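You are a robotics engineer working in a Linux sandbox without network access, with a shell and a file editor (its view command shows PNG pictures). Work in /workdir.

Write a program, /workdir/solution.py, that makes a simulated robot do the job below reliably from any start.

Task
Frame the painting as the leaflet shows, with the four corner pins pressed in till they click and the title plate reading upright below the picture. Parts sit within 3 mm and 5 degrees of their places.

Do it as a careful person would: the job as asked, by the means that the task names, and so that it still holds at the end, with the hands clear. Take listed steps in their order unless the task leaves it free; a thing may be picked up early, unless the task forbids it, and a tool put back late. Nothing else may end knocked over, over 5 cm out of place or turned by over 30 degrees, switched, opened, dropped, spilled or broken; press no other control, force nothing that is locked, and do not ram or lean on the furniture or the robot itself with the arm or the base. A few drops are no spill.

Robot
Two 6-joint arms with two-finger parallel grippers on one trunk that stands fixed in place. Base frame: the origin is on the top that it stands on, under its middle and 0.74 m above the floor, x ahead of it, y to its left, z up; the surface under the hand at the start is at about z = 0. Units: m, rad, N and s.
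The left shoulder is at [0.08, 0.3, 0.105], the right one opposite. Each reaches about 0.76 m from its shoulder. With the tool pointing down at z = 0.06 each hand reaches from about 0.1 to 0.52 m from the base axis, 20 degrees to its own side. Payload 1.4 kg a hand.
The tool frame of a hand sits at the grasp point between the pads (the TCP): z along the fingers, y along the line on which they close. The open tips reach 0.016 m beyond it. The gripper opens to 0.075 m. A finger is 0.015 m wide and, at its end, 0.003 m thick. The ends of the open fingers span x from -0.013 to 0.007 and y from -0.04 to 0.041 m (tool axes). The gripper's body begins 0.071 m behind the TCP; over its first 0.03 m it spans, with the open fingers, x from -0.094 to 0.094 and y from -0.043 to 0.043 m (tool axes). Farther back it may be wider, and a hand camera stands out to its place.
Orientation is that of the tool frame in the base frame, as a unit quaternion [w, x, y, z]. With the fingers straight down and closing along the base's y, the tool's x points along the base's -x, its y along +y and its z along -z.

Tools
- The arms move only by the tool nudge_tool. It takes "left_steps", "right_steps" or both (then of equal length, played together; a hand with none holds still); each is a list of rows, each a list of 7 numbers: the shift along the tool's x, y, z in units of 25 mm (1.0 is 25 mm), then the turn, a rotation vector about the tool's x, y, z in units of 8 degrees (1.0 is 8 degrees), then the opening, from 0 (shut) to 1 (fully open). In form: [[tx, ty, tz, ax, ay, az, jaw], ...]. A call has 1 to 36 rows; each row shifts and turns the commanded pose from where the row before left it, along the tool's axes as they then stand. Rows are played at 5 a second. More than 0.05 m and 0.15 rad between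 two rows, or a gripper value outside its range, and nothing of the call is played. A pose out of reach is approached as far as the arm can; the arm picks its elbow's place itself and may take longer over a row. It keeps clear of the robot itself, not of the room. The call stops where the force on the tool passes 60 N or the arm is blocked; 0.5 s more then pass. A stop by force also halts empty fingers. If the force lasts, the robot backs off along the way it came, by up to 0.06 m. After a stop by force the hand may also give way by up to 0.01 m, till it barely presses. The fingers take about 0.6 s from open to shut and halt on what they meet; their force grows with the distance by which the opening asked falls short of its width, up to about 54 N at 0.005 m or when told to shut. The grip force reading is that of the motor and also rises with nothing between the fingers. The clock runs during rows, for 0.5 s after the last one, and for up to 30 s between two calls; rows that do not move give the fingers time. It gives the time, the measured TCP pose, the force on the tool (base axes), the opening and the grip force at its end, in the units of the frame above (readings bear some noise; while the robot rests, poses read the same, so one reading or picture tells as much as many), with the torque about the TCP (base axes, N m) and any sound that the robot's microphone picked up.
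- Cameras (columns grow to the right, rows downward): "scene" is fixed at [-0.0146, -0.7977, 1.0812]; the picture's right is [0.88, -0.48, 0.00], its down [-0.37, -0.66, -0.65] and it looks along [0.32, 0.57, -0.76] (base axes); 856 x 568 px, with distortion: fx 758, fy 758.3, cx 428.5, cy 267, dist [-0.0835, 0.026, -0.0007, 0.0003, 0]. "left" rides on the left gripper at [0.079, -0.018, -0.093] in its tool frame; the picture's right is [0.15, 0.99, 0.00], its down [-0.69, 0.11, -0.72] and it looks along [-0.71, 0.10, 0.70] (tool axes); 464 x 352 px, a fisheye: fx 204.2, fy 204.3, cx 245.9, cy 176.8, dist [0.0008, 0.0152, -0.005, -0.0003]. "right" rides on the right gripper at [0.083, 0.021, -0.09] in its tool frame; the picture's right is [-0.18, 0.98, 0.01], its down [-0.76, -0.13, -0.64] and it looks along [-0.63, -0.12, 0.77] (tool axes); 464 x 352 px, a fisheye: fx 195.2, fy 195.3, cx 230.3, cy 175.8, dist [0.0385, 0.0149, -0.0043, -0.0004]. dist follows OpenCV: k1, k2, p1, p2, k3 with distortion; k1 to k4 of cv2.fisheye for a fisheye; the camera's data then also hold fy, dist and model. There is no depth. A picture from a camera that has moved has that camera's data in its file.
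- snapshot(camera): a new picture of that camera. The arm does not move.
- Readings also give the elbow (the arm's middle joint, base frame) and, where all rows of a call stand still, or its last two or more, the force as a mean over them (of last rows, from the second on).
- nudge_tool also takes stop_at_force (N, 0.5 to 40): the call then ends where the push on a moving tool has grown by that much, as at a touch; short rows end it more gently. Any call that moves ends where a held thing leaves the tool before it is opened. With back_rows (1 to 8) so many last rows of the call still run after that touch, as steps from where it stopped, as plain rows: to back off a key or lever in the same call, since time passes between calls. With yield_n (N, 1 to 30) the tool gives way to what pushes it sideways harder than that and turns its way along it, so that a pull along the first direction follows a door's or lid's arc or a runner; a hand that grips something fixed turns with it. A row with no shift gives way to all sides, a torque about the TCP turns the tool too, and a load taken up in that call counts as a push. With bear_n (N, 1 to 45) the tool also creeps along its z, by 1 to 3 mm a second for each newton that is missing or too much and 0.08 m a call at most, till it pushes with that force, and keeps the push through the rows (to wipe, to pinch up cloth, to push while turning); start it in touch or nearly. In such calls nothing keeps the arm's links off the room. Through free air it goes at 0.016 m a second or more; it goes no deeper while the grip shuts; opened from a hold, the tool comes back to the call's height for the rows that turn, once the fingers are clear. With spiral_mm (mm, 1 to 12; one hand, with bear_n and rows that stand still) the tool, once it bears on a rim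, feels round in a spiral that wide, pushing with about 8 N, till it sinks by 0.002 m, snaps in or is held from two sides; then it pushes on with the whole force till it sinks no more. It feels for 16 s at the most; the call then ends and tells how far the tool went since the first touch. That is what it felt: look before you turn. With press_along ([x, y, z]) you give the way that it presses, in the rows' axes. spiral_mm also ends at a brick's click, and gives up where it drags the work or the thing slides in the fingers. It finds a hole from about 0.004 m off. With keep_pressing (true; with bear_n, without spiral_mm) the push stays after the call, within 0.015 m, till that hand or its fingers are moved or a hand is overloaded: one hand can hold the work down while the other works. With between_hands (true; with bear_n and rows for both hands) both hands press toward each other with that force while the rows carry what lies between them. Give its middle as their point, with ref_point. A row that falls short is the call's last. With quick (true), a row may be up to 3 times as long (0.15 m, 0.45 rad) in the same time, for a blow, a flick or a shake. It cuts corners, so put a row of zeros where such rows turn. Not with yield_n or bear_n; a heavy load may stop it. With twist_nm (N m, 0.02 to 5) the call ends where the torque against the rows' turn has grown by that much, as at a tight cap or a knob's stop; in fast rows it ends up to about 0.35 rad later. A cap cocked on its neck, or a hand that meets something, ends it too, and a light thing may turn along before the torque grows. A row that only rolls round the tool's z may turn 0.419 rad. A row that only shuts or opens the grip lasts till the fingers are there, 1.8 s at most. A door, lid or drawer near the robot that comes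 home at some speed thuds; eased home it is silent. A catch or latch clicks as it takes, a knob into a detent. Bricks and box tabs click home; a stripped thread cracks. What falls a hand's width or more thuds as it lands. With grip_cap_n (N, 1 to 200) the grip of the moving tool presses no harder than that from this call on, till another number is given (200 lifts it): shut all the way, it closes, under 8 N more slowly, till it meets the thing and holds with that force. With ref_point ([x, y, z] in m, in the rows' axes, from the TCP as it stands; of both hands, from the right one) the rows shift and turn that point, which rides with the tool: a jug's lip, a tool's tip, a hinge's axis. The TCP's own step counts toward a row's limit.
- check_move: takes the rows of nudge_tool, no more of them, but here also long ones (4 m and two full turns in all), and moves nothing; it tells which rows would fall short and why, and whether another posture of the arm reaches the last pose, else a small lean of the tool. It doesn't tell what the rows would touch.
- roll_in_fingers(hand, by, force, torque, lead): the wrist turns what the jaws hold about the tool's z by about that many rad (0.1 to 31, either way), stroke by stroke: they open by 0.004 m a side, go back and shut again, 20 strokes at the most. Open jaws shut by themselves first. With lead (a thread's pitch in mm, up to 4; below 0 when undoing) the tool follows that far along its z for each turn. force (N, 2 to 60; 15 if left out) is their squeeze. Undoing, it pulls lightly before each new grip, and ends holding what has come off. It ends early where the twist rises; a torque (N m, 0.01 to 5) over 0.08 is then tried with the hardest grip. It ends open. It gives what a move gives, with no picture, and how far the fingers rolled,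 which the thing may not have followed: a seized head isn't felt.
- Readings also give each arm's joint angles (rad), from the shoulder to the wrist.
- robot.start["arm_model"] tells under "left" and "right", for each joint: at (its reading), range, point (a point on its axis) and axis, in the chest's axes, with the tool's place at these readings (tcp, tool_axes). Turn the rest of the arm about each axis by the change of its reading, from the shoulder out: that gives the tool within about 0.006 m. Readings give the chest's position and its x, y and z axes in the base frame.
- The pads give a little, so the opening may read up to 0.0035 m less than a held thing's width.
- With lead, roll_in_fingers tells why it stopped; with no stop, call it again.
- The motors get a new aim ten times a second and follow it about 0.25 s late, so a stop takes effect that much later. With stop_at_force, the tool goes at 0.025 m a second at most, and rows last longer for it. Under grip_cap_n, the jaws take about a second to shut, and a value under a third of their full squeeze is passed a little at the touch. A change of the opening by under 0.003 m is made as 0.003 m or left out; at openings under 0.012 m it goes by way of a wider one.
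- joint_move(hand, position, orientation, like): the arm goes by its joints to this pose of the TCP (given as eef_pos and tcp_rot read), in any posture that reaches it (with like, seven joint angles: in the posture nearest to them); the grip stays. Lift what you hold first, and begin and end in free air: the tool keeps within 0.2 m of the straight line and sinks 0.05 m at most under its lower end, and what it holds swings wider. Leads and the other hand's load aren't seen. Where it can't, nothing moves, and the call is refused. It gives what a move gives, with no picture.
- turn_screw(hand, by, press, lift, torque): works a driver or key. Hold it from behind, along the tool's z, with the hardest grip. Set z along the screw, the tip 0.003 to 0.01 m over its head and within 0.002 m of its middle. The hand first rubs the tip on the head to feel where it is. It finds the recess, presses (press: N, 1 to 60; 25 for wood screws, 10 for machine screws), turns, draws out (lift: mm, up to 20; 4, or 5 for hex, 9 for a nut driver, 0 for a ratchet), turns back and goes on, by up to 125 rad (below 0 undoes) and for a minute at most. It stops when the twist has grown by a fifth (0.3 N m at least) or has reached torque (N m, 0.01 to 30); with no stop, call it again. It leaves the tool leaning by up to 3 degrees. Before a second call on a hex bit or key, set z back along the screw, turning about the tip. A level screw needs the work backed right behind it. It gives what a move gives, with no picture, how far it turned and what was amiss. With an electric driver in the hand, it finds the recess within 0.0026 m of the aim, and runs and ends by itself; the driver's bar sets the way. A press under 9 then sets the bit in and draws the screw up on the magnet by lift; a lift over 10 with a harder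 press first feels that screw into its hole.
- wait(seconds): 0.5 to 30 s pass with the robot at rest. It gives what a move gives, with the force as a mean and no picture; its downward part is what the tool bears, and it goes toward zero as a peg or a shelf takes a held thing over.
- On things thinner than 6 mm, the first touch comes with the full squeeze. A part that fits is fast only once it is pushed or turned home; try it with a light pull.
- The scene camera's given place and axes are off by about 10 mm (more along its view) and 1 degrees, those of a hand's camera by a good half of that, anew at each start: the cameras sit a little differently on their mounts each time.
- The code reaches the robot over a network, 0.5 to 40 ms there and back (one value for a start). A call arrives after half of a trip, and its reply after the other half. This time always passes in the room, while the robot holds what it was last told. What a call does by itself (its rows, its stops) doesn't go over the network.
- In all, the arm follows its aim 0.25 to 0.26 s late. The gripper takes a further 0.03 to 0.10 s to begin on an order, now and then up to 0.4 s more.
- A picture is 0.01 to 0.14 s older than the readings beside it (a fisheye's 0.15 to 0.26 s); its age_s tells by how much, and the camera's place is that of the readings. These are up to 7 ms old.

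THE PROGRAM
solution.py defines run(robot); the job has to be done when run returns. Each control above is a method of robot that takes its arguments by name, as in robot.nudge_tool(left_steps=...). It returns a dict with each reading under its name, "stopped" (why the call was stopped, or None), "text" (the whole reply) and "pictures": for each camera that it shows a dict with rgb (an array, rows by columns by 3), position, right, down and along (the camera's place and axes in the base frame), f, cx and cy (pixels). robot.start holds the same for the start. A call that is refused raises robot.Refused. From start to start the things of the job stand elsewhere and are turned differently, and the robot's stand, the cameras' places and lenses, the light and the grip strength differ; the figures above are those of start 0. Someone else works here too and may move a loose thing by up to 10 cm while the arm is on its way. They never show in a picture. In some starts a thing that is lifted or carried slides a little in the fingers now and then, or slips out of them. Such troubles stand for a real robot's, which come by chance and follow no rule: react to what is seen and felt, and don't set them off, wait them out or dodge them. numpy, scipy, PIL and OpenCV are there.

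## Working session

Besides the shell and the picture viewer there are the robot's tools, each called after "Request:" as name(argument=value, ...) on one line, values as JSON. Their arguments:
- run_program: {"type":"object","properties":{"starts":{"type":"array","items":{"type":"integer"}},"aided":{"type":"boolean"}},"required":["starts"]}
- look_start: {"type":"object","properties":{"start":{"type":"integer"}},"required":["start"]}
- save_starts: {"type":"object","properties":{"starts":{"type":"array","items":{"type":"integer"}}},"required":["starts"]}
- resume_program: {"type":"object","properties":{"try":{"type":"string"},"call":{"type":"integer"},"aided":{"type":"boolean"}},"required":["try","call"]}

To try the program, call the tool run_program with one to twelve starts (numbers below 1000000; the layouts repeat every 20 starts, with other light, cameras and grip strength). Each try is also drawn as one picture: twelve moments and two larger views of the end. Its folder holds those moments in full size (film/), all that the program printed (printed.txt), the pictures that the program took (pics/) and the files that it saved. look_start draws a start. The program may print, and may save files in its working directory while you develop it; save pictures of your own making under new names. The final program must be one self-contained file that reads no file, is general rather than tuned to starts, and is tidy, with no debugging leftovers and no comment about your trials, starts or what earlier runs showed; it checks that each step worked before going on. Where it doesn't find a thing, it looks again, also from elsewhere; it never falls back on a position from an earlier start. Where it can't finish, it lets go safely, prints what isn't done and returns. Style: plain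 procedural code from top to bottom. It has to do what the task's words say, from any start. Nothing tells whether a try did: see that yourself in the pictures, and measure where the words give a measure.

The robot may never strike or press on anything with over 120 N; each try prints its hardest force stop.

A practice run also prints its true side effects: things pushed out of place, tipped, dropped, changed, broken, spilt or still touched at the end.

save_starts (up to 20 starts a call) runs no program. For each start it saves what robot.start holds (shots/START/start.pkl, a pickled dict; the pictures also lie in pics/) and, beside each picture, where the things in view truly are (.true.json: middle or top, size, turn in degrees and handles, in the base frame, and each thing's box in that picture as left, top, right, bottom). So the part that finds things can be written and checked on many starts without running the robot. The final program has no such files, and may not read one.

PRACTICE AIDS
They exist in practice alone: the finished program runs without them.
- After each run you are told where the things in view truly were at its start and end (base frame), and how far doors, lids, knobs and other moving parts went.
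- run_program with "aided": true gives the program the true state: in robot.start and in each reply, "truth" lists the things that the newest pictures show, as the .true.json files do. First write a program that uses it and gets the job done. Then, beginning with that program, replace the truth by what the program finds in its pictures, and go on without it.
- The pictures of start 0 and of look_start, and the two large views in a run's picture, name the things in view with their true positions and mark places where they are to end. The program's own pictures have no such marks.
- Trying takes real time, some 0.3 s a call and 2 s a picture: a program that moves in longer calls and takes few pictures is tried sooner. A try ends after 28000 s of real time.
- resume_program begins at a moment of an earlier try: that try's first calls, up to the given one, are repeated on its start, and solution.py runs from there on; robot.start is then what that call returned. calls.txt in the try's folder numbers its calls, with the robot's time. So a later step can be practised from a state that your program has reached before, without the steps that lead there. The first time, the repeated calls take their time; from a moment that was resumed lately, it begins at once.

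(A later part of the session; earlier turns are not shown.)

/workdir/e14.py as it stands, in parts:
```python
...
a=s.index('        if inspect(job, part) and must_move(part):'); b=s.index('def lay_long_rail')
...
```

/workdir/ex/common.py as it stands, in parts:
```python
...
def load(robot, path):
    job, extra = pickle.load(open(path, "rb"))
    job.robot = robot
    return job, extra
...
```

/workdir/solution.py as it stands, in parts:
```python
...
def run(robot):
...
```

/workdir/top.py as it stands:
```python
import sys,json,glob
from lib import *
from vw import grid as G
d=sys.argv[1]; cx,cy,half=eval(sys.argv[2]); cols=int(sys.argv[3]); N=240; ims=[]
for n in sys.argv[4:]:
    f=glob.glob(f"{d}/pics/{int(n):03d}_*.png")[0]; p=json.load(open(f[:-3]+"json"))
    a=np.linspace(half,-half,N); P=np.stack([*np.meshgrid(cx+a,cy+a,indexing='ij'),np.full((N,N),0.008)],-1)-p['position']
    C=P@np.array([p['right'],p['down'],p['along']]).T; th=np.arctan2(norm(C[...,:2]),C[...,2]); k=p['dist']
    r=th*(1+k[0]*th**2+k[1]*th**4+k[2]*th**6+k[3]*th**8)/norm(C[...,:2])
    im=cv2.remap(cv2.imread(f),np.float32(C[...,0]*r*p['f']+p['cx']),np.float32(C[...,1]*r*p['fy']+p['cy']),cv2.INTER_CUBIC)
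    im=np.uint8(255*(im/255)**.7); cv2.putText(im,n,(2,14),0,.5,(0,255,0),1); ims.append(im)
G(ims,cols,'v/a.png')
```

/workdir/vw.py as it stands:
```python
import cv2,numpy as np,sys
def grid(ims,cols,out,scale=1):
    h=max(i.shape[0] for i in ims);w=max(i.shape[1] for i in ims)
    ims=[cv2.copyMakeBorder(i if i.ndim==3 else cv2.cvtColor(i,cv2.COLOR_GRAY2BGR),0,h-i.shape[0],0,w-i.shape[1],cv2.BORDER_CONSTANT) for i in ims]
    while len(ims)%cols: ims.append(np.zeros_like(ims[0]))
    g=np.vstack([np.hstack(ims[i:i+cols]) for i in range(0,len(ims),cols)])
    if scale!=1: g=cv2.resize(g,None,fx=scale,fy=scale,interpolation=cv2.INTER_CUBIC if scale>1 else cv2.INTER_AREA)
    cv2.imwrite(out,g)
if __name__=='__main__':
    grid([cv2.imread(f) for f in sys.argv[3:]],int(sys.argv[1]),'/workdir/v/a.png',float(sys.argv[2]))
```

Request:
run_program(starts=[705,711,712,713,714,715,716,717,718,719,720])

```text
start 705: the program ran to its end; ended at 1712 s after 769 calls; force stops 0; side effects: none; picture: runs/090_start705/film.png
truly, at the start (base frame, m): drilled frame rail middle [0.3, 0.179, 0.003], turned 5.0 degrees; long frame rail middle [0.343, 0.25, 0.003], turned 12.0 degrees; short frame rail middle [0.472, -0.287, 0.003], turned 175.0 degrees; short frame rail middle [0.503, -0.354, 0.003], turned -173.0 degrees; title plate middle [0.289, 0.341, 0.003], turned -109.0 degrees; corner pin middle [0.416, -0.448, 0.003], turned 28.0 degrees; corner pin middle [0.24, -0.373, -0.001], turned -153.0 degrees; corner pin middle [0.544, -0.42, 0.003], turned -90.0 degrees; corner pin middle [0.349, -0.38, 0.003], turned -39.0 degrees; framing board middle [0.379, -0.043, 0.007], turned -84.0 degrees; mounted painting middle [0.379, -0.043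, 0.001], turned -84.0 degrees; framing leaflet middle [0.641, -0.017, 0.113], turned -84.0 degrees
truly, at the end (base frame, m): drilled frame rail middle [0.281, -0.052, 0.012], turned -85.0 degrees; long frame rail middle [0.477, -0.033, 0.012], turned -84.0 degrees; short frame rail middle [0.391, -0.169, 0.012], turned -174.0 degrees; short frame rail middle [0.367, 0.085, 0.012], turned -175.0 degrees; title plate middle [0.281, -0.052, 0.021], turned -84.0 degrees; corner pin middle [0.465, 0.094, 0.015], turned -180.0 degrees; corner pin middle [0.489, -0.16, 0.015], turned -135.0 degrees; corner pin middle [0.268, 0.075, 0.015], turned -68.0 degrees; corner pin middle [0.293, -0.179, 0.015], turned 166.0 degrees; framing board middle [0.379, -0.043, 0.007], turned -84.0 degrees; mounted painting middle [0.379, -0.043, 0.001], turned -85.0 degrees

start 711: the program ran to its end; ended at 1830 s after 814 calls; force stops 0; side effects: none; picture: runs/090_start711/film.png
truly, at the start (base frame, m): drilled frame rail middle [0.349, 0.335, 0.008], turned 7.0 degrees; long frame rail middle [0.349, 0.402, 0.008], turned 8.0 degrees; short frame rail middle [0.2, -0.083, 0.008], turned 156.0 degrees; short frame rail middle [0.5, -0.159, 0.008], turned 160.0 degrees; title plate middle [0.398, 0.483, 0.007], turned -110.0 degrees; corner pin middle [0.437, -0.318, 0.007], turned 41.0 degrees; corner pin middle [0.342, -0.126, 0.007], turned 52.0 degrees; corner pin middle [0.454, -0.079, 0.007], turned -160.0 degrees; corner pin middle [0.349, -0.326, 0.007], turned -168.0 degrees; mounted painting middle [0.346, 0.102, 0.005], turned -88.0 degrees; framing board middle [0.346, 0.102, 0.012], turned -88.0 degrees; framing leaflet middle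 [0.616, 0.111, 0.128], turned -88.0 degrees
truly, at the end (base frame, m): drilled frame rail middle [0.244, 0.098, 0.017], turned -88.0 degrees; long frame rail middle [0.448, 0.106, 0.017], turned -88.0 degrees; short frame rail middle [0.351, -0.03, 0.017], turned 2.0 degrees; short frame rail middle [0.341, 0.234, 0.017], turned 2.0 degrees; title plate middle [0.243, 0.098, 0.026], turned -87.0 degrees; corner pin middle [0.453, -0.026, 0.021], turned -106.0 degrees; corner pin middle [0.443, 0.238, 0.02], turned 118.0 degrees; corner pin middle [0.239, 0.23, 0.02], turned -120.0 degrees; corner pin middle [0.249, -0.034, 0.02], turned 164.0 degrees; mounted painting middle [0.346, 0.102, 0.005], turned -88.0 degrees; framing board middle [0.346, 0.102, 0.012], turned -88.0 degrees; framing leaflet middle [0.616, 0.111, 0.128], turned -88.0 degrees

start 712: the program ran to its end; ended at 2084 s after 934 calls; force stops 0; side effects: none; picture: runs/090_start712/film.png
truly, at the start (base frame, m): drilled frame rail middle [0.251, 0.166, 0.007], turned 178.0 degrees; long frame rail middle [0.481, 0.232, 0.007], turned 157.0 degrees; short frame rail middle [0.339, -0.257, 0.007], turned 175.0 degrees; short frame rail middle [0.276, -0.294, 0.007], turned 172.0 degrees; title plate middle [0.362, 0.41, 0.002], turned 168.0 degrees; corner pin middle [0.191, -0.328, 0.006], turned 93.0 degrees; corner pin middle [0.235, -0.428, 0.006], turned -11.0 degrees; corner pin middle [0.18, -0.398, 0.006], turned 149.0 degrees; corner pin middle [0.282, -0.195, 0.006], turned -97.0 degrees; framing board middle [0.35, -0.032, 0.011], turned -93.0 degrees; mounted painting middle [0.35, -0.032, 0.004], turned -93.0 degrees; framing leaflet middle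 [0.614, -0.045, 0.12], turned -93.0 degrees
truly, at the end (base frame, m): drilled frame rail middle [0.253, -0.026, 0.015], turned 88.0 degrees; long frame rail middle [0.45, -0.033, 0.015], turned 88.0 degrees; short frame rail middle [0.356, 0.098, 0.015], turned 178.0 degrees; short frame rail middle [0.346, -0.157, 0.015], turned 178.0 degrees; title plate middle [0.253, -0.026, 0.025], turned -92.0 degrees; corner pin middle [0.247, -0.153, 0.018], turned 144.0 degrees; corner pin middle [0.257, 0.102, 0.018], turned -149.0 degrees; corner pin middle [0.444, -0.161, 0.02], turned -81.0 degrees; framing board middle [0.351, -0.031, 0.011], turned -93.0 degrees; mounted painting middle [0.351, -0.029, 0.004], turned -92.0 degrees
Beginning the step again: the short rail slipped out of the fingers.

start 713: the program ran to its end; ended at 2039 s after 913 calls; force stops 0; side effects: none; picture: runs/090_start713/film.png
truly, at the start (base frame, m): drilled frame rail middle [0.41, 0.274, 0.004], turned 172.0 degrees; long frame rail middle [0.396, 0.23, 0.004], turned 174.0 degrees; short frame rail middle [0.357, -0.191, 0.004], turned 173.0 degrees; short frame rail middle [0.31, -0.305, 0.004], turned -8.0 degrees; title plate middle [0.381, 0.383, 0.003], turned -88.0 degrees; corner pin middle [0.5, -0.408, -0.001], turned -171.0 degrees; corner pin middle [0.26, -0.43, -0.001], turned 154.0 degrees; corner pin middle [0.212, -0.359, 0.003], turned 134.0 degrees; corner pin middle [0.46, -0.342, 0.003], turned -39.0 degrees; framing board middle [0.387, -0.006, 0.007], turned -97.0 degrees; mounted painting middle [0.387, -0.006, 0.001], turned -97.0 degrees; framing leaflet middle [0.652, -0.03, 0.119], turned -96.0 degrees
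truly, at the end (base frame, m): drilled frame rail middle [0.293, 0.005, 0.012], turned 83.0 degrees; long frame rail middle [0.483, -0.018, 0.012], turned 83.0 degrees; short frame rail middle [0.403, 0.117, 0.012], turned 173.0 degrees; short frame rail middle [0.373, -0.129, 0.012], turned -7.0 degrees; title plate middle [0.293, 0.005, 0.021], turned -97.0 degrees; corner pin middle [0.468, -0.14, 0.015], turned -108.0 degrees; corner pin middle [0.498, 0.106, 0.015], turned -131.0 degrees; corner pin middle [0.278, -0.117, 0.015], turned 148.0 degrees; corner pin middle [0.307, 0.129, 0.015], turned 71.0 degrees; framing board middle [0.387, -0.006, 0.007], turned -97.0 degrees; mounted painting middle [0.388, -0.006, 0.001], turned -97.0 degrees
Beginning the step again: the long rail slipped out of the fingers.

start 714: the program ran to its end; ended at 2029 s after 878 calls; force stops 0; side effects: none; picture: runs/090_start714/film.png
truly, at the start (base frame, m): drilled frame rail middle [0.33, 0.34, 0.009], turned 179.0 degrees; long frame rail middle [0.407, 0.446, 0.009], turned -5.0 degrees; short frame rail middle [0.365, -0.059, 0.009], turned 175.0 degrees; short frame rail middle [0.41, -0.16, 0.009], turned 1.0 degrees; title plate middle [0.502, 0.485, 0.008], turned -175.0 degrees; corner pin middle [0.312, -0.097, 0.008], turned 105.0 degrees; corner pin middle [0.224, -0.16, 0.008], turned -52.0 degrees; corner pin middle [0.429, -0.252, 0.008], turned -95.0 degrees; corner pin middle [0.203, -0.106, 0.008], turned -115.0 degrees; mounted painting middle [0.383, 0.155, 0.006], turned -95.0 degrees; framing board middle [0.383, 0.155, 0.013], turned -95.0 degrees; framing leaflet middle [0.646, 0.133, 0.127], turned -95.0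 degrees
truly, at the end (base frame, m): drilled frame rail middle [0.282, 0.162, 0.018], turned 85.0 degrees; long frame rail middle [0.482, 0.145, 0.018], turned 85.0 degrees; short frame rail middle [0.371, 0.024, 0.018], turned 175.0 degrees; short frame rail middle [0.393, 0.282, 0.018], turned 175.0 degrees; title plate middle [0.282, 0.162, 0.027], turned -95.0 degrees; corner pin middle [0.493, 0.274, 0.021], turned 35.0 degrees; corner pin middle [0.272, 0.033, 0.021], turned 59.0 degrees; corner pin middle [0.471, 0.016, 0.022], turned 171.0 degrees; corner pin middle [0.293, 0.291, 0.021], turned -8.0 degrees; mounted painting middle [0.382, 0.153, 0.006], turned -95.0 degrees; framing board middle [0.383, 0.155, 0.013], turned -95.0 degrees; framing leaflet middle [0.646, 0.133, 0.127], turned -95.0 degrees
Beginning the step again: the corner pin slipped out of the fingers.

start 715: the program ran to its end; ended at 1696 s after 750 calls; force stops 0; side effects: none; picture: runs/090_start715/film.png
truly, at the start (base frame, m): drilled frame rail middle [0.502, 0.576, 0.008], turned -5.0 degrees; long frame rail middle [0.429, 0.517, 0.008], turned 176.0 degrees; short frame rail middle [0.398, 0.076, 0.008], turned 171.0 degrees; short frame rail middle [0.219, -0.121, 0.007], turned 142.0 degrees; title plate middle [0.432, 0.476, 0.008], turned 3.0 degrees; corner pin middle [0.524, 0.116, 0.008], turned 173.0 degrees; corner pin middle [0.557, 0.047, 0.008], turned 5.0 degrees; corner pin middle [0.429, -0.117, 0.008], turned -152.0 degrees; corner pin middle [0.24, 0.098, 0.008], turned -139.0 degrees; mounted painting middle [0.412, 0.297, 0.006], turned -94.0 degrees; framing board middle [0.412, 0.297, 0.012], turned -94.0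 degrees
truly, at the end (base frame, m): drilled frame rail middle [0.316, 0.305, 0.017], turned 85.0 degrees; long frame rail middle [0.512, 0.288, 0.017], turned 85.0 degrees; short frame rail middle [0.424, 0.423, 0.017], turned 175.0 degrees; short frame rail middle [0.404, 0.17, 0.017], turned 175.0 degrees; title plate middle [0.316, 0.305, 0.026], turned -94.0 degrees; corner pin middle [0.522, 0.415, 0.02], turned 83.0 degrees; corner pin middle [0.326, 0.431, 0.02], turned 118.0 degrees; corner pin middle [0.501, 0.161, 0.02], turned -117.0 degrees; corner pin middle [0.305, 0.178, 0.02], turned -126.0 degrees; mounted painting middle [0.414, 0.296, 0.006], turned -95.0 degrees; framing board middle [0.412, 0.297, 0.012], turned -94.0 degrees; framing leaflet middle [0.675, 0.276, 0.124], turned -94.0 degrees

start 716: the program ran to its end; ended at 1989 s after 902 calls; force stops 0; side effects: none; picture: runs/090_start716/film.png
truly, at the start (base frame, m): drilled frame rail middle [0.476, 0.31, 0.006], turned 180.0 degrees; long frame rail middle [0.375, 0.231, 0.006], turned -178.0 degrees; short frame rail middle [0.396, -0.248, 0.006], turned -180.0 degrees; short frame rail middle [0.442, -0.318, 0.006], turned 3.0 degrees; title plate middle [0.343, 0.361, 0.008], turned 147.0 degrees; corner pin middle [0.276, -0.328, 0.005], turned -36.0 degrees; corner pin middle [0.529, -0.183, 0.005], turned 106.0 degrees; corner pin middle [0.654, -0.406, 0.002], turned -168.0 degrees; corner pin middle [0.314, -0.428, 0.006], turned 163.0 degrees; framing board middle [0.407, -0.017, 0.01], turned -85.0 degrees; mounted painting middle [0.407, -0.017, 0.004], turned -85.0 degrees; framing leaflet middle [0.67, 0.004, 0.119], turned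 -85.0 degrees
truly, at the end (base frame, m): drilled frame rail middle [0.309, -0.025, 0.015], turned 95.0 degrees; long frame rail middle [0.51, -0.007, 0.015], turned 95.0 degrees; short frame rail middle [0.398, 0.114, 0.015], turned -175.0 degrees; short frame rail middle [0.421, -0.145, 0.015], turned 5.0 degrees; title plate middle [0.309, -0.025, 0.024], turned -85.0 degrees; corner pin middle [0.298, 0.105, 0.018], turned -178.0 degrees; corner pin middle [0.498, 0.122, 0.018], turned 113.0 degrees; corner pin middle [0.521, -0.137, 0.018], turned -141.0 degrees; corner pin middle [0.32, -0.155, 0.018], turned 123.0 degrees; framing board middle [0.41, -0.017, 0.01], turned -85.0 degrees; mounted painting middle [0.409, -0.016, 0.004], turned -85.0 degrees

start 717: the program ran to its end; ended at 2222 s after 974 calls; force stops 0; side effects: none; picture: runs/090_start717/film.png
truly, at the start (base frame, m): drilled frame rail middle [0.335, 0.403, 0.007], turned -179.0 degrees; long frame rail middle [0.35, 0.323, 0.007], turned 2.0 degrees; short frame rail middle [0.209, -0.139, 0.007], turned 10.0 degrees; short frame rail middle [0.439, -0.195, 0.007], turned 6.0 degrees; title plate middle [0.447, 0.45, 0.007], turned 6.0 degrees; corner pin middle [0.223, -0.25, 0.007], turned 111.0 degrees; corner pin middle [0.508, -0.271, 0.007], turned 13.0 degrees; corner pin middle [0.318, -0.332, 0.003], turned 86.0 degrees; corner pin middle [0.451, -0.305, 0.007], turned -20.0 degrees; mounted painting middle [0.361, 0.102, 0.005], turned -87.0 degrees; framing board middle [0.361, 0.102, 0.011], turned -87.0 degrees; framing leaflet middle [0.624, 0.115, 0.119], turned -87.0 degrees
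truly, at the end (base frame, m): drilled frame rail middle [0.263, 0.098, 0.016], turned 93.0 degrees; long frame rail middle [0.46, 0.108, 0.016], turned 93.0 degrees; short frame rail middle [0.368, -0.024, 0.016], turned 3.0 degrees; short frame rail middle [0.355, 0.23, 0.016], turned -177.0 degrees; title plate middle [0.263, 0.098, 0.025], turned -87.0 degrees; corner pin middle [0.453, 0.235, 0.019], turned 51.0 degrees; corner pin middle [0.256, 0.225, 0.019], turned -60.0 degrees; corner pin middle [0.467, -0.019, 0.019], turned -30.0 degrees; mounted painting middle [0.361, 0.103, 0.005], turned -87.0 degrees; framing board middle [0.361, 0.102, 0.011], turned -87.0 degrees; framing leaflet middle [0.624, 0.115, 0.119], turned -87.0 degrees

start 718: the program ran to its end; ended at 2936 s after 1185 calls; force stops 0; side effects: none; picture: runs/090_start718/film.png
truly, at the start (base frame, m): drilled frame rail middle [0.381, 0.27, 0.011], turned -5.0 degrees; long frame rail middle [0.371, 0.197, 0.011], turned 177.0 degrees; short frame rail middle [0.242, -0.231, 0.011], turned 6.0 degrees; short frame rail middle [0.344, -0.3, 0.011], turned 175.0 degrees; title plate middle [0.349, 0.367, 0.011], turned -66.0 degrees; corner pin middle [0.168, -0.344, 0.007], turned -172.0 degrees; corner pin middle [0.393, -0.239, 0.011], turned -61.0 degrees; corner pin middle [0.495, -0.091, 0.011], turned 72.0 degrees; corner pin middle [0.222, -0.426, 0.011], turned -130.0 degrees; framing board middle [0.359, -0.019, 0.015], turned -93.0 degrees; mounted painting middle [0.359, -0.019, 0.009], turned -93.0 degrees; framing leaflet middle [0.623, -0.034, 0.126], turned -93.0 degrees
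truly, at the end (base frame, m): drilled frame rail middle [0.265, -0.014, 0.02], turned -93.0 degrees; long frame rail middle [0.457, -0.024, 0.02], turned 87.0 degrees; short frame rail middle [0.367, 0.106, 0.02], turned 177.0 degrees; short frame rail middle [0.354, -0.143, 0.02], turned 177.0 degrees; title plate middle [0.265, -0.014, 0.029], turned -93.0 degrees; corner pin middle [0.45, -0.149, 0.023], turned 76.0 degrees; corner pin middle [0.463, 0.101, 0.023], turned 117.0 degrees; corner pin middle [0.27, 0.11, 0.023], turned 169.0 degrees; corner pin middle [0.258, -0.139, 0.023], turned 114.0 degrees; framing board middle [0.36, -0.019, 0.015], turned -93.0 degrees; mounted painting middle [0.36, -0.019, 0.009], turned -93.0 degrees
Beginning the step again: the long rail slipped out of the fingers.
Beginning the step again: the corner pin slipped out of the fingers.
Beginning the step again: the title plate slipped out of the fingers.
Beginning the step again: the title plate slipped out of the fingers.

start 719: the program ran to its end; ended at 1931 s after 855 calls; force stops 0; side effects: none; picture: runs/090_start719/film.png
truly, at the start (base frame, m): drilled frame rail middle [0.216, 0.16, 0.008], turned -174.0 degrees; long frame rail middle [0.351, 0.268, 0.008], turned 5.0 degrees; short frame rail middle [0.462, -0.272, 0.008], turned 89.0 degrees; short frame rail middle [0.497, -0.441, 0.008], turned -174.0 degrees; title plate middle [0.317, 0.374, 0.007], turned -121.0 degrees; corner pin middle [0.177, -0.149, 0.007], turned -32.0 degrees; corner pin middle [0.32, -0.225, 0.007], turned 70.0 degrees; corner pin middle [0.172, -0.462, 0.007], turned 39.0 degrees; corner pin middle [0.414, -0.211, 0.007], turned 61.0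 degrees; framing board middle [0.309, -0.033, 0.012], turned -86.0 degrees; mounted painting middle [0.309, -0.033, 0.005], turned -86.0 degrees; framing leaflet middle [0.572, -0.015, 0.122], turned -86.0 degrees
truly, at the end (base frame, m): drilled frame rail middle [0.206, -0.041, 0.017], turned 94.0 degrees; long frame rail middle [0.411, -0.026, 0.017], turned -86.0 degrees; short frame rail middle [0.318, -0.165, 0.016], turned 4.0 degrees; short frame rail middle [0.299, 0.099, 0.016], turned -176.0 degrees; title plate middle [0.206, -0.041, 0.026], turned -86.0 degrees; corner pin middle [0.216, -0.173, 0.019], turned -74.0 degrees; corner pin middle [0.197, 0.091, 0.019], turned 53.0 degrees; corner pin middle [0.42, -0.158, 0.02], turned -52.0 degrees; framing board middle [0.309, -0.033, 0.012], turned -86.0 degrees; mounted painting middle [0.309, -0.034, 0.005], turned -86.0 degrees; book middle [0.47, 0.794, 0.241], turned -86.0 degrees
Beginning the step again: the right arm would meet the robot's body.

start 720: the program ran to its end; ended at 3026 s after 1263 calls; force stops 0; side effects: none; picture: runs/090_start720/film.png
truly, at the start (base frame, m): drilled frame rail middle [0.451, 0.153, 0.024], turned -107.0 degrees; long frame rail middle [0.324, 0.288, 0.012], turned -175.0 degrees; short frame rail middle [0.409, -0.163, 0.012], turned -178.0 degrees; short frame rail middle [0.238, -0.25, 0.012], turned -176.0 degrees; title plate middle [0.517, 0.223, 0.011], turned -162.0 degrees; corner pin middle [0.607, -0.205, 0.008], turned 176.0 degrees; corner pin middle [0.332, -0.39, 0.008], turned -36.0 degrees; corner pin middle [0.558, -0.347, 0.012], turned 175.0 degrees; corner pin middle [0.474, -0.376, 0.008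], turned 145.0 degrees; mounted painting middle [0.403, 0.045, 0.01], turned -88.0 degrees; framing board middle [0.403, 0.046, 0.016], turned -88.0 degrees; framing leaflet middle [0.672, 0.054, 0.132], turned -89.0 degrees
truly, at the end (base frame, m): drilled frame rail middle [0.307, 0.044, 0.021], turned -88.0 degrees; long frame rail middle [0.501, 0.052, 0.021], turned -88.0 degrees; short frame rail middle [0.409, -0.078, 0.021], turned -178.0 degrees; short frame rail middle [0.399, 0.173, 0.021], turned 2.0 degrees; title plate middle [0.307, 0.043, 0.03], turned -88.0 degrees; corner pin middle [0.506, -0.074, 0.023], turned 171.0 degrees; corner pin middle [0.311, -0.081, 0.024], turned 162.0 degrees; corner pin middle [0.496, 0.177, 0.024], turned 79.0 degrees; corner pin middle [0.302, 0.17, 0.024], turned -129.0 degrees; mounted painting middle [0.404, 0.048, 0.01], turned -88.0 degrees
```

```bash
cd /workdir && grep -n "^def press" -A36 solution.py | cut -d- -f2-; grep -n "clicks" solution.py; tail -70 runs/090_start712/calls.txt | awk '{printf "%s %s %s; ", $1,$2,$4}'; ls runs/090_start712; python3 - <<'EOF'
import subprocess,glob,cv2,numpy as np
rows=[]
for s,c in ((712,"(0.351,-0.03,0.19)"),(717,"(0.361,0.103,0.19)"),(719,"(0.309,-0.034,0.19)")):
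    d=f"runs/090_start{s}"
    ns=sorted(int(f.split('/')[-1].split('_')[0]) for f in glob.glob(d+"/pics/*.png"))[-5:]
    subprocess.run(["python3","top.py",d,c,"5",*map(str,ns)])
    rows.append(cv2.imread("v/a.png"))
cv2.imwrite("v/b.png",np.vstack(rows))
EOF
```

```text
2634:def press(job, part, width, force):
    """Press a part down in its seat till it clicks or up to a force.

    With a width it is gripped, across the way that it was last gripped, and set straight; else shut fingertips push on its top.
    """
    def spot():
        height = 0.0045 - 0.002 * (len(part.missed) % 3) if width else part.points[:, 2].max() + 0.003
        return frame(put(part.pose, UP * height), job.painting[:3, :3])

    hands = [turn(z=yaw * DEG) @ turn(y=lean * DEG) @ DOWN @ frame((width / 10 or 0.0035 * np.tanh(lean / 8), 0, 0))
             for yaw, lean in product(range(0, 360, 15), range(-35, 36, 5))]
    holds = [SimpleNamespace(arm=arm, hand=hand, width=width, cost=6 * norm(hand[:2, 2]) + 2 * abs(hand[:3, 1] @ part.squared))
             for arm, hand in product(job.arms, hands)]
    options = easiest(job, holds, [spot()], things_near(job, part, part.pose))
    if not options:
        raise Trouble(f"no hand can press on the {part.name}")
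    arm, hand = options[0][1].arm, options[0][1].hand
    view = hover(job, arm, spot() @ hand, 0.05)
    follow_painting(job, view)
    pose, score = locate(job, part, [view], part.pose, job.painting @ raised(part.seat, -0.004), (0.4, 0.4, 3, 8, 8, 0.5), 14)
    part.pose, part.squared = pose if score > 0.45 else part.pose, hand[:3, 1]
    hand = spot() @ hand
    set_jaw(job, arm, 2.2 * width)
    lower(job, arm, hand)
    set_jaw(job, arm, 0.0)
    if abs(arm.opening - width) < 0.004:
        aside = (job.painting @ part.seat - spot())[:3, 3] * [1, 1, 0]
        if width and norm(aside) > 0.002:
            shift(job, arm, aside, 0.0015)
        sink(job, arm, np.zeros(3), hand_now(arm)[:3, 3], 0.0035, 0.04, force)
    else:
        part.missed.append(hand)
    set_jaw(job, arm, 1.8 * width)
    rise(job, arm)


def see_pin(job, part):
346:    job.clicks += any(sound in str(reply.get("heard")) for sound in ("snap", "click"))
1049:    job = SimpleNamespace(robot=robot, arms=[make_arm(robot.start, name) for name in ("left", "right")], holds={}, clicks=0,
2564:    """Lower a point of the hand onto a target, till a pin clicks or up to a depth below it or a force. Returns the depth reached.
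2569:    start, lag, clicks = hand_now(arm), aimed(arm) - arm.joints, job.clicks
2575:        clicked = job.clicks > clicks
2635:    """Press a part down in its seat till it clicks or up to a force.
2680:    """Put a pin into a corner's hole and press it in till it clicks."""
2687:        job.clicks = 0
2692:        if not job.clicks:
2694:        off = frame() if job.clicks else see_pin(job, part)
2698:        if job.clicks or straight and force > 40 and off[2, 3] < 0.0012:
865 1944.2 nudge_tool; 866 1945.5 nudge_tool; 867 1946.6 nudge_tool; 868 1947.7 nudge_tool; 869 1949.1 nudge_tool; 870 1950.8 nudge_tool; 871 1952.1 nudge_tool; 872 1953.4 nudge_tool; 873 1956.5 nudge_tool; 874 1959.7 nudge_tool; 875 1961.0 nudge_tool; 876 1962.3 nudge_tool; 877 1963.6 nudge_tool; 878 1965.0 nudge_tool; 879 1966.3 nudge_tool; 880 1968.0 nudge_tool; 881 1970.2 nudge_tool; 882 1972.9 nudge_tool; 883 1976.7 nudge_tool; 884 1979.9 nudge_tool; 885 1979.9 snapshot; 886 1990.1 nudge_tool; 887 1990.1 check_move; 888 1990.1 snapshot; 889 1991.3 nudge_tool; 890 1992.8 nudge_tool; 891 1994.4 nudge_tool; 892 1995.7 nudge_tool; 893 1996.8 nudge_tool; 894 1998.1 nudge_tool; 895 2000.8 nudge_tool; 896 2008.6 nudge_tool; 897 2012.5 nudge_tool; 898 2012.5 snapshot; 899 2014.0 nudge_tool; 900 2015.3 nudge_tool; 901 2016.7 nudge_tool; 902 2017.8 nudge_tool; 903 2018.9 nudge_tool; 904 2018.9 snapshot; 905 2024.6 nudge_tool; 906 2025.9 nudge_tool; 907 2025.9 snapshot; 908 2032.0 nudge_tool; 909 2032.1 snapshot; 910 2033.6 nudge_tool; 911 2034.7 nudge_tool; 912 2035.8 nudge_tool; 913 2037.0 nudge_tool; 914 2038.1 nudge_tool; 915 2039.4 nudge_tool; 916 2040.7 nudge_tool; 917 2042.1 nudge_tool; 918 2043.4 nudge_tool; 919 2044.7 nudge_tool; 920 2046.0 nudge_tool; 921 2047.3 nudge_tool; 922 2050.5 nudge_tool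; 923 2052.2 nudge_tool; 924 2053.5 nudge_tool; 925 2056.2 nudge_tool; 926 2064.0 nudge_tool; 927 2066.7 nudge_tool; 928 2071.9 nudge_tool; 929 2071.9 snapshot; 930 2076.4 nudge_tool; 931 2076.4 snapshot; 932 2077.6 nudge_tool; 933 2083.3 nudge_tool; 934 2084.4 nudge_tool; calls.txt
film
film.png
pics
printed.txt
solution.py
```

View /workdir/v/b.png

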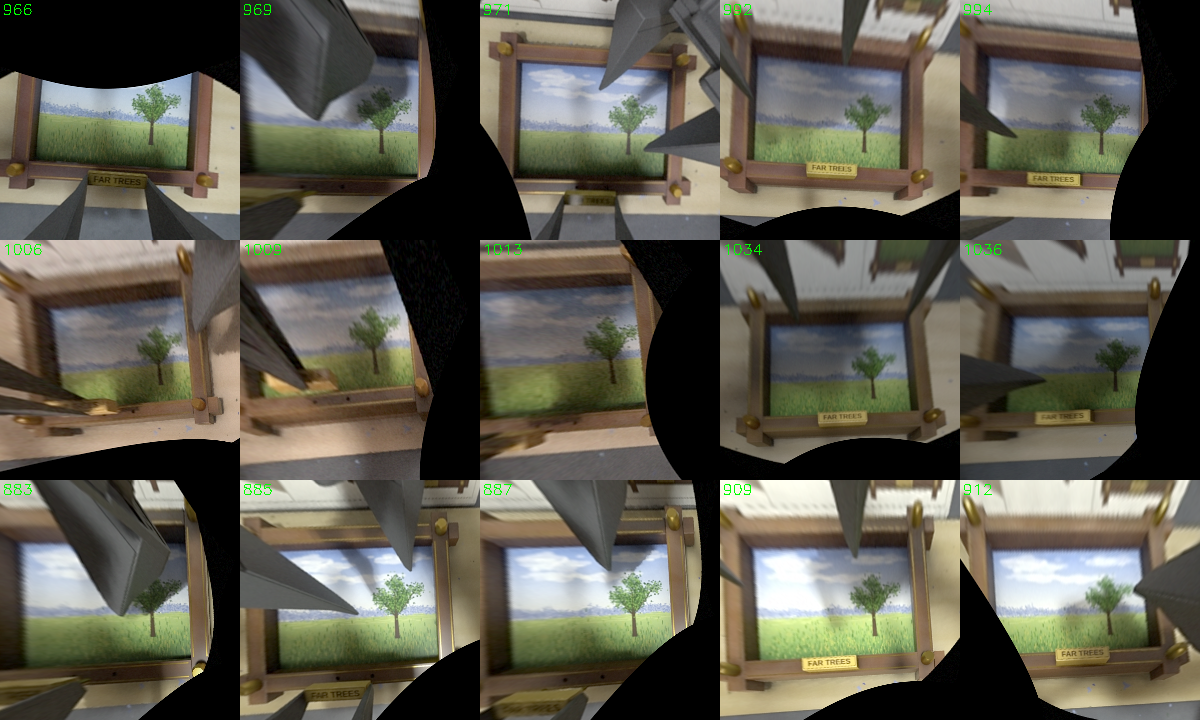

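```bash
cd /workdir && grep -n "^def sink" -A70 solution.py | cut -d- -f2-; grep -h "press" runs/088_start*/out.txt | cut -c1-420 | head -24
```

```text
2563:def sink(job, arm, point, target, step, depth, force):
    """Lower a point of the hand onto a target, till a pin clicks or up to a depth below it or a force. Returns the depth reached.

    What holds the hand up would bend the soft wrist and drag the work aside, so each joint is braced against it.
    While the push is light, the hand also circles a little to slip off edges.
    """
    start, lag, clicks = hand_now(arm), aimed(arm) - arm.joints, job.clicks
    lifts = np.array([put(hand_of(arm, arm.joints + turned) - start, point)[2] for turned in 1e-4 * np.eye(6)]) / 1e-4
    brace = lifts / STIFFNESS / (lifts @ (lifts / STIFFNESS))
    first = miss = target - put(start, point)
    way, held_up, growth, reached = first * [1, 1, 0], 0.0, 0.0, first[2]
    for _ in range(20):
        clicked = job.clicks > clicks
        way[2] -= step + min(0.15 * max(held_up, 0), 0.002)
        circle = [0.002 * rot(UP * angle * DEG)[:, 0] for angle in range(0, 361, 45) if growth > 0.6 * step and arm.force[2] < 12]
        braced = max(0.0, held_up + 0.5 * growth - 0.001)
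        path = [joints_for(arm, frame(way + aside + braced * UP) @ start) + lag - braced * brace for aside in circle + [0]]
        cut = play(job, arm, [(aimed(arm) + path[0]) / 2] + path)["cut"]
        miss = target - put(hand_now(arm), point)
        growth = first[2] - miss[2] - way[2] - held_up
        held_up, reached = held_up + growth, max(reached, miss[2])
        way[:2] += 0.5 * miss[:2] * (arm.force[2] < 12)
        if cut or clicked or reached > depth or arm.force[2] > force or norm(miss[:2]) > 0.004 + 0.0002 * arm.force[2]:
            break
    for again in range(3):
        if not again or arm.force[2] > 7:
            play(job, arm, np.linspace(aimed(arm), arm.joints + lag, 5)[1:])
    return reached


def dip(job, arm, seat):
    """Ease the held part's shaft or pegs down into their holes till they meet something. Returns how deep they got."""
    _, _, length = sockets(job, arm.held, seat)
    tip, hole = put(arm.held.grip, -UP * length), put(job.painting, seat[:3, 3])
    for step in range(14):
        miss = hole - put(hand_now(arm), tip)
        if miss[2] > -0.003 and norm(miss[:2]) < 0.0004 + 0.00004 * step:
            break
        shift(job, arm, np.r_[0.7 * miss[:2], np.clip(0.6 * (miss[2] + 0.002), -0.002, 0.002)], 0.003)
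    depth = sink(job, arm, tip, hole, 0.002, min(length + 0.002, 0.012), arm.force[2] + (13 if arm.held.kind == "pin" else 7))
    return depth


def insert(job, arm, seat):
    """Bring the held part's shaft or pegs into their holes with no force, and let go. seat is in the painting's frame."""
    part = arm.held
    _, _, length = sockets(job, part, seat)
    bring(job, arm, raised(seat, length - 0.012))
    poised = job.painting @ raised(seat, length + 0.009)
    lower(job, arm, poised @ inv(part.grip), 0.002)
    for attempt in range(10):
        still_held(arm)
        if not (sight(job, arm, seat) or sight(job, arm, seat)):
            raise Trouble(f"the {part.name} has shifted in the fingers")
        far_off = askew(job, arm, seat) > 2.5
        for _ in range(2):
            if askew(job, arm, seat) > 1:
                glide(job, arm, poised @ inv(part.grip), 0.004)
        if far_off and attempt % 2 == 0:
            continue
        depth = dip(job, arm, seat)
        if depth > 0.006:
            part.seat, part.squared = seat, hand_now(arm)[:3, 1] @ job.painting[:3, :3]
            let_go(job, arm)
            rise(job, arm)
            return
        shift(job, arm, UP * (0.01 + depth), 0.004)
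        steer(job, arm, part.grip[:3, 3], poised[:3, 3], 0.003, 3)
    raise Trouble(f"the {part.name} does not go into its hole")


  press left 0.86 [-0.94 -0.16  9.44] [ 0.71 -3.49  0.  ] [ 0.  0. -1.] 0.0147[-0.4 -0.4 -0.9]7o[-0.1  0.1 -2.1]16[-0.2 -0.7 -3.5]22[-1.8 -2.  -5.8]28   ! 468 {'heard': 'snap'} None
  press left 0.87 [-0.17  0.2  11.86] [-0.79 -0.56 -0.  ] [ 0.26 -0.01 -0.97] 0.0147[ 0.9 -0.3  0.1]6o[-0.5  0.1 -4.3]3[ 0.7 -0.5 -6.1]11o[-0.8 -0.1 -6.4]13[-0.3 -0.4 -7.8]15[ -1.6  -1.8 -10.5]23[ -0.8  -3.3 -14. ]26[ -2.   -2.7 -16.6]28   ! 576 {'heard': 'snap'} None
  press right 0.85 [ 0.75 -0.48  9.93] [1.77 2.88 0.  ] [ 0.  0. -1.] 0.0147[ 0.4 -0.3 -0.8]12[-0.2 -1.3 -2.7]20[ 2.  -2.4 -4.8]24[ 2.  -3.  -6.9]26   ! 676 {'heard': 'snap'} None
  press right 0.85 [-1.22 -0.09 10.12] [ 0.35 -4.52 -0.  ] [ 0.  0. -1.] 0.0147[-0.3 -0.4 -1.4]3o[-0.5 -0.2 -3.2]7[ 0.6  0.4 -4. ]9o[  1.3  -0.  -10.1]8[  0.9  -0.1 -11.4]13[  2.    0.2 -12.7]17[  0.4   0.  -13.9]23[  1.5  -1.8 -16.6]27[  2.6  -2.5 -20.7]29[  1.9  -2.6 -24.6]33[  2.1  -3.2 -25.2]40
  press right 0.86 [ 0.42 -0.7   1.42] [  3.58   2.6  -30.01] [ 0.  0. -1.] 0.0[ 1.1  0.1 -3. ]4[ 0.2  0.  -3.8]7o[ 0.5  0.  -4.4]12   ! 768 {'heard': 'snap'} None
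   ? ok  press left 0.8 [ 0.47 -0.32 10.77] [1.2  1.74 0.  ] [ 0.  0. -1.] 0.0149[ 0.  -0.7 -2.2]8[-0.3 -0.5 -4.2]13[ 0.1 -0.1 -8.1]12   ! 483 {'heard': 'snap'} None
  press left 0.84 [ 0.24 -0.26 11.13] [0.92 0.99 0.  ] [ 0.16  0.07 -0.98] 0.0149[ 0.  -0.5 -0.8]5o[-1.  -0.6 -5.2]6[ 0.2 -0.4 -6.4]9o[-0.5 -0.9 -8.5]14[ -1.4  -1.2 -10.3]17   ! 619 {'heard': 'snap'} None
  press left 0.85 [-1.88 -1.06  9.21] [ 3.78 -7.    0.  ] [ 0.  0. -1.] 0.0149[-0.1  0.4 -1.3]9o[ 0.1  0.  -3.4]13[ 0.4 -0.1 -5.3]14[-0.1  1.2 -8.3]15   ! 731 {'heard': 'snap'} None
  press left 0.84 [-0.78  0.4  10.04] [-1.53 -2.98 -0.  ] [ 0.23  0.11 -0.97] 0.0149[-0.2 -0.4 -0.6]6o[ 0.3 -0.3 -2.3]8o[ 0.4 -0.6 -4.5]11o[ 0.2 -0.6 -5.7]13[ 0.4 -1.1 -6.9]16[ 0.6 -0.9 -9.4]14   ! 821 {'heard': 'snap'} None
  press left 0.83 [-0.96 -1.21  9.55] [ 4.57 -3.51  0.01] [ 0.  0. -1.] 0.0144[-0.3 -0.5 -2.2]8[ 1.2 -0.9 -3. ]11   ! 704 {'heard': 'snap'} None
  press left 0.87 [ 0.26 -0.25 10.33] [ 0.93  1.   -0.  ] [ 0.26  0.01 -0.97] 0.0144[-0.2 -0.2 -1.9]3[ 1.2 -0.8 -3.2]6o[ 0.6 -0.6 -5. ]10   ! 800 {'heard': 'snap'} None
  press right 0.85 [-0.16 -0.73 11.19] [ 2.69 -0.61  0.  ] [ 0.  0. -1.] 0.0144[ 0.3 -0.3 -1.9]6[ 0.1 -0.1 -3. ]8   ! 864 {'heard': 'snap'} None
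  press right 0.88 [0.2  0.23 9.17] [-0.89  0.7  -0.  ] [ 0.42  0.01 -0.91] 0.0144[ 1.2  0.6 -3.2]5[ 0.5 -0.4 -5.1]7[ 0.4 -0.1 -5.9]4   ! 927 {'heard': 'snap'} None
  press left 0.87 [ 0.86 -0.99 10.41] [ 3.64  3.29 -0.  ] [ 0.  0. -1.] 0.0144[ 0.4 -0.5 -1.8]7[-0.3  0.1 -5.8]6   ! 534 {'heard': 'snap'} None
  press left 0.88 [-2.   -0.35 11.14] [ 1.35 -7.6   0.  ] [ 0.26  0.01 -0.97] 0.0148[-0.1 -0.3 -0.8]3o[-1.3  0.2 -5.6]3[ 0.  -0.4 -7.7]6[ 0.1 -0.2 -9.4]6   ! 635 {'heard': 'snap'} None
  press right 0.87 [ 0.86 -0.2   9.96] [0.84 3.16 0.  ] [ 0.  0. -1.] 0.0144[ 0.3  0.1 -1.9]6[ 0.1 -0.1 -3.5]11   ! 703 {'heard': 'snap'} None
  press right 0.87 [ 0.44 -0.59 10.22] [2.22 1.69 0.  ] [ 0.42  0.02 -0.91] 0.0144[ 0.5  0.2 -1.5]4[ 0.4  0.2 -2.4]3o[ 0.5 -0.2 -4.2]10   ! 767 {'heard': 'snap'} None
```

```bash
cd /workdir && python3 - <<'EOF'
import glob,json,numpy as np
d="runs/090_start712"
calls=[l.split() for l in open(d+"/calls.txt")]
snaps=[(int(c[0]),float(c[1])) for c in calls if c[3]=="snapshot"]
fs=sorted(glob.glob(d+"/pics/*.png"),key=lambda f:int(f.split("/")[-1].split("_")[0]))[3:]
for f,(n,t) in list(zip(fs,snaps))[-42:]:
    p=json.load(open(f[:-3]+"json")); print(f.split('/')[-1],n,t,np.round(p['position'],2),np.round(p['along'],1))
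EOF
```

```text
674_left.png 619 1420.8 [0.25 0.18 0.18] [ 0.  -0.6 -0.8]
694_right.png 638 1458.5 [ 0.23 -0.47  0.15] [-0.1 -0.8 -0.6]
696_right.png 640 1464.1 [ 0.21 -0.47  0.12] [ 0.7 -0.5 -0.5]
698_right.png 642 1468.7 [ 0.42 -0.46  0.14] [ 0.  -0.8 -0.6]
700_right.png 644 1476.8 [ 0.18 -0.48  0.14] [-0.1 -0.8 -0.6]
702_right.png 646 1492.7 [ 0.24 -0.53  0.17] [-0.1  0.1 -1. ]
717_right.png 660 1522.5 [0.19 0.01 0.14] [-0.3  0.6 -0.7]
726_right.png 669 1533.6 [0.19 0.01 0.14] [-0.3  0.6 -0.7]
728_right.png 671 1537.9 [0.19 0.01 0.14] [-0.3  0.6 -0.7]
732_left.png 675 1552.1 [0.14 0.14 0.14] [ 0.7 -0.4 -0.6]
734_left.png 677 1560.6 [0.24 0.18 0.07] [-0.7 -0.7 -0.3]
746_left.png 689 1584.2 [0.49 0.12 0.19] [-0.1 -0.3 -1. ]
751_left.png 694 1589.3 [0.49 0.12 0.18] [-0.1 -0.3 -1. ]
754_right.png 696 1595.6 [0.31 0.14 0.13] [ 0.6 -0.8 -0.2]
757_right.png 699 1605.4 [ 0.37 -0.11  0.16] [-0.1  0.9 -0.5]
781_left.png 723 1654.5 [0.36 0.08 0.16] [ 0.8  0.  -0.6]
800_right.png 741 1688.9 [ 0.25 -0.52  0.14] [ 0.8 -0.2 -0.6]
802_right.png 743 1693.1 [ 0.39 -0.48  0.15] [ 0.8  0.  -0.6]
804_right.png 745 1699.9 [ 0.25 -0.47  0.15] [ 0.5 -0.5 -0.7]
806_right.png 747 1705.3 [ 0.28 -0.37  0.08] [-0.2 -0.9 -0.3]
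816_right.png 757 1729.7 [ 0.21 -0.16  0.19] [ 0.3  0.2 -0.9]
821_right.png 762 1734.8 [ 0.21 -0.16  0.19] [ 0.3  0.2 -0.9]
824_left.png 765 1741.8 [0.23 0.04 0.14] [ 0.3 -0.9 -0.3]
826_left.png 767 1744.8 [ 0.32 -0.    0.11] [ 0.2 -0.9 -0.4]
828_left.png 769 1748.9 [0.32 0.02 0.13] [ 0.1 -1.  -0.1]
852_right.png 792 1794.7 [ 0.23 -0.23  0.18] [ 0.2  0.6 -0.8]
871_right.png 811 1826.3 [ 0.36 -0.51  0.14] [ 0.8 -0.2 -0.5]
873_right.png 813 1841.0 [ 0.43 -0.38  0.07] [-0.2 -0.9 -0.3]
882_right.png 822 1858.0 [ 0.44 -0.21  0.2 ] [-0.1  0.3 -0.9]
886_right.png 826 1862.2 [ 0.44 -0.2   0.19] [-0.1  0.3 -0.9]
889_left.png 828 1868.8 [0.39 0.01 0.12] [ 0.1 -1.  -0.3]
891_left.png 830 1875.4 [ 0.25 -0.13  0.1 ] [ 0.9  0.3 -0.2]
893_left.png 832 1878.2 [ 0.3  -0.18  0.11] [ 0.8  0.5 -0.3]
923_right.png 862 1939.9 [ 0.36 -0.15  0.18] [ 0.6 -0.2 -0.8]
947_left.png 885 1979.9 [0.35 0.38 0.17] [ 0.4  0.6 -0.7]
950_left.png 888 1990.1 [0.37 0.36 0.16] [-0.   0.3 -0.9]
960_left.png 898 2012.5 [ 0.31 -0.01  0.18] [-0.4 -0.  -0.9]
966_left.png 904 2018.9 [ 0.3  -0.01  0.17] [-0.3  0.  -0.9]
969_right.png 907 2025.9 [ 0.28 -0.16  0.09] [ 0.3  0.9 -0.2]
971_right.png 909 2032.1 [ 0.36 -0.05  0.22] [-0.1 -0.2 -1. ]
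992_right.png 929 2071.9 [0.17 0.   0.14] [ 0.9  0.  -0.5]
994_right.png 931 2076.4 [ 0.23 -0.11  0.14] [ 0.2  0.8 -0.6]
```

```bash
cd /workdir && cmp solution.py final_090.py && sed -n 1,19p solution.py; grep -n -i -E "debug|truth|open\(|imwrite|imread|\.load|trial|earlier run|say\(" solution.py; grep -n "print(" solution.py; grep -n "#" solution.py | cut -c1-170
```

```text
"""Frame the painting: long rails, short rails, four corner pins, then the title plate."""
import math
from contextlib import suppress
from functools import lru_cache
from itertools import product
from types import SimpleNamespace

import cv2
import numpy as np
from scipy.spatial.distance import cdist
from scipy.spatial.transform import Rotation

DEG = np.pi / 180
UP = np.array([0.0, 0.0, 1.0])
DOWN = np.diag([-1.0, 1.0, -1.0, 1.0])
FULL_OPENING = 0.075


# The kit's sizes at scale 1 (m); the scale is measured. Heights count from the top of the painting's mount.
2740:            print(f"Beginning the step again: {trouble}.")
2772:        print(f"Stopped: {trouble}. Not in place: {', '.join(part.name for part in job.parts if not part.done)}.")
2776:        print(f"The hands are not clear: {trouble}.")
19:# The kit's sizes at scale 1 (m); the scale is measured. Heights count from the top of the painting's mount.
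37:# A finger's sections: distance behind the tip, near and far edge along the hand's x, thickness.
42:# Half widths and tops of the foot, neck and pole of the robot's mast, and how far back the arms may go.
46:# ---------------------------------------------------------------- poses and cameras
143:# ---------------------------------------------------------------- arm kinematics
144:# Joints here are: swing, shoulder, elbow, wrist pitch, wrist side tilt and roll.
220:# ---------------------------------------------------------------- keeping clear of things
330:# ---------------------------------------------------------------- moving
333:STIFFNESS = np.array([400, 400, 300, 13, 13, 13])  # N m / rad, of the joints
507:    # Rows are relative, so the tracked command would drift from the robot's if the readings did not pull it back.
524:# ---------------------------------------------------------------- pictures
679:# ---------------------------------------------------------------- fitting outlines
680:# An outline is an array of rows: point, direction along the edge, direction across it and the kind of edge.
780:# ---------------------------------------------------------------- the painting as a landmark
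783:AHEAD = flat(0.38, 0, 0.01, -np.pi / 2)  # the middle of the arms' reach, where the search begins
928:# ---------------------------------------------------------------- getting to know the arms
1060:# ---------------------------------------------------------------- the parts
1061:# A rail's frame lies in the middle of its underside, a pin's under its head, the plate's under its block; z is up
1062:# once the part is in place, and x runs along rails and plate.
1212:# ---------------------------------------------------------------- holes as point marks
1262:# ---------------------------------------------------------------- reading the plate
1305:# ---------------------------------------------------------------- finding the parts
1678:# ---------------------------------------------------------------- choosing how to hold a part
1681:# The plate can be left on its pegs, on pegs and edge, on its edge, about to drop onto its edge, or on its face.
1911:# ---------------------------------------------------------------- taking and carrying
2197:# ---------------------------------------------------------------- pins that creep away
2199:BRINK = (0.62, -0.37, 0)  # the table beyond the pins' end of the board, where the right arm's reach ends
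2283:# ---------------------------------------------------------------- the rails
2498:# ---------------------------------------------------------------- pins and plate
2725:# ---------------------------------------------------------------- the job
2727:PATIENCE = 3600  # s for one step
```

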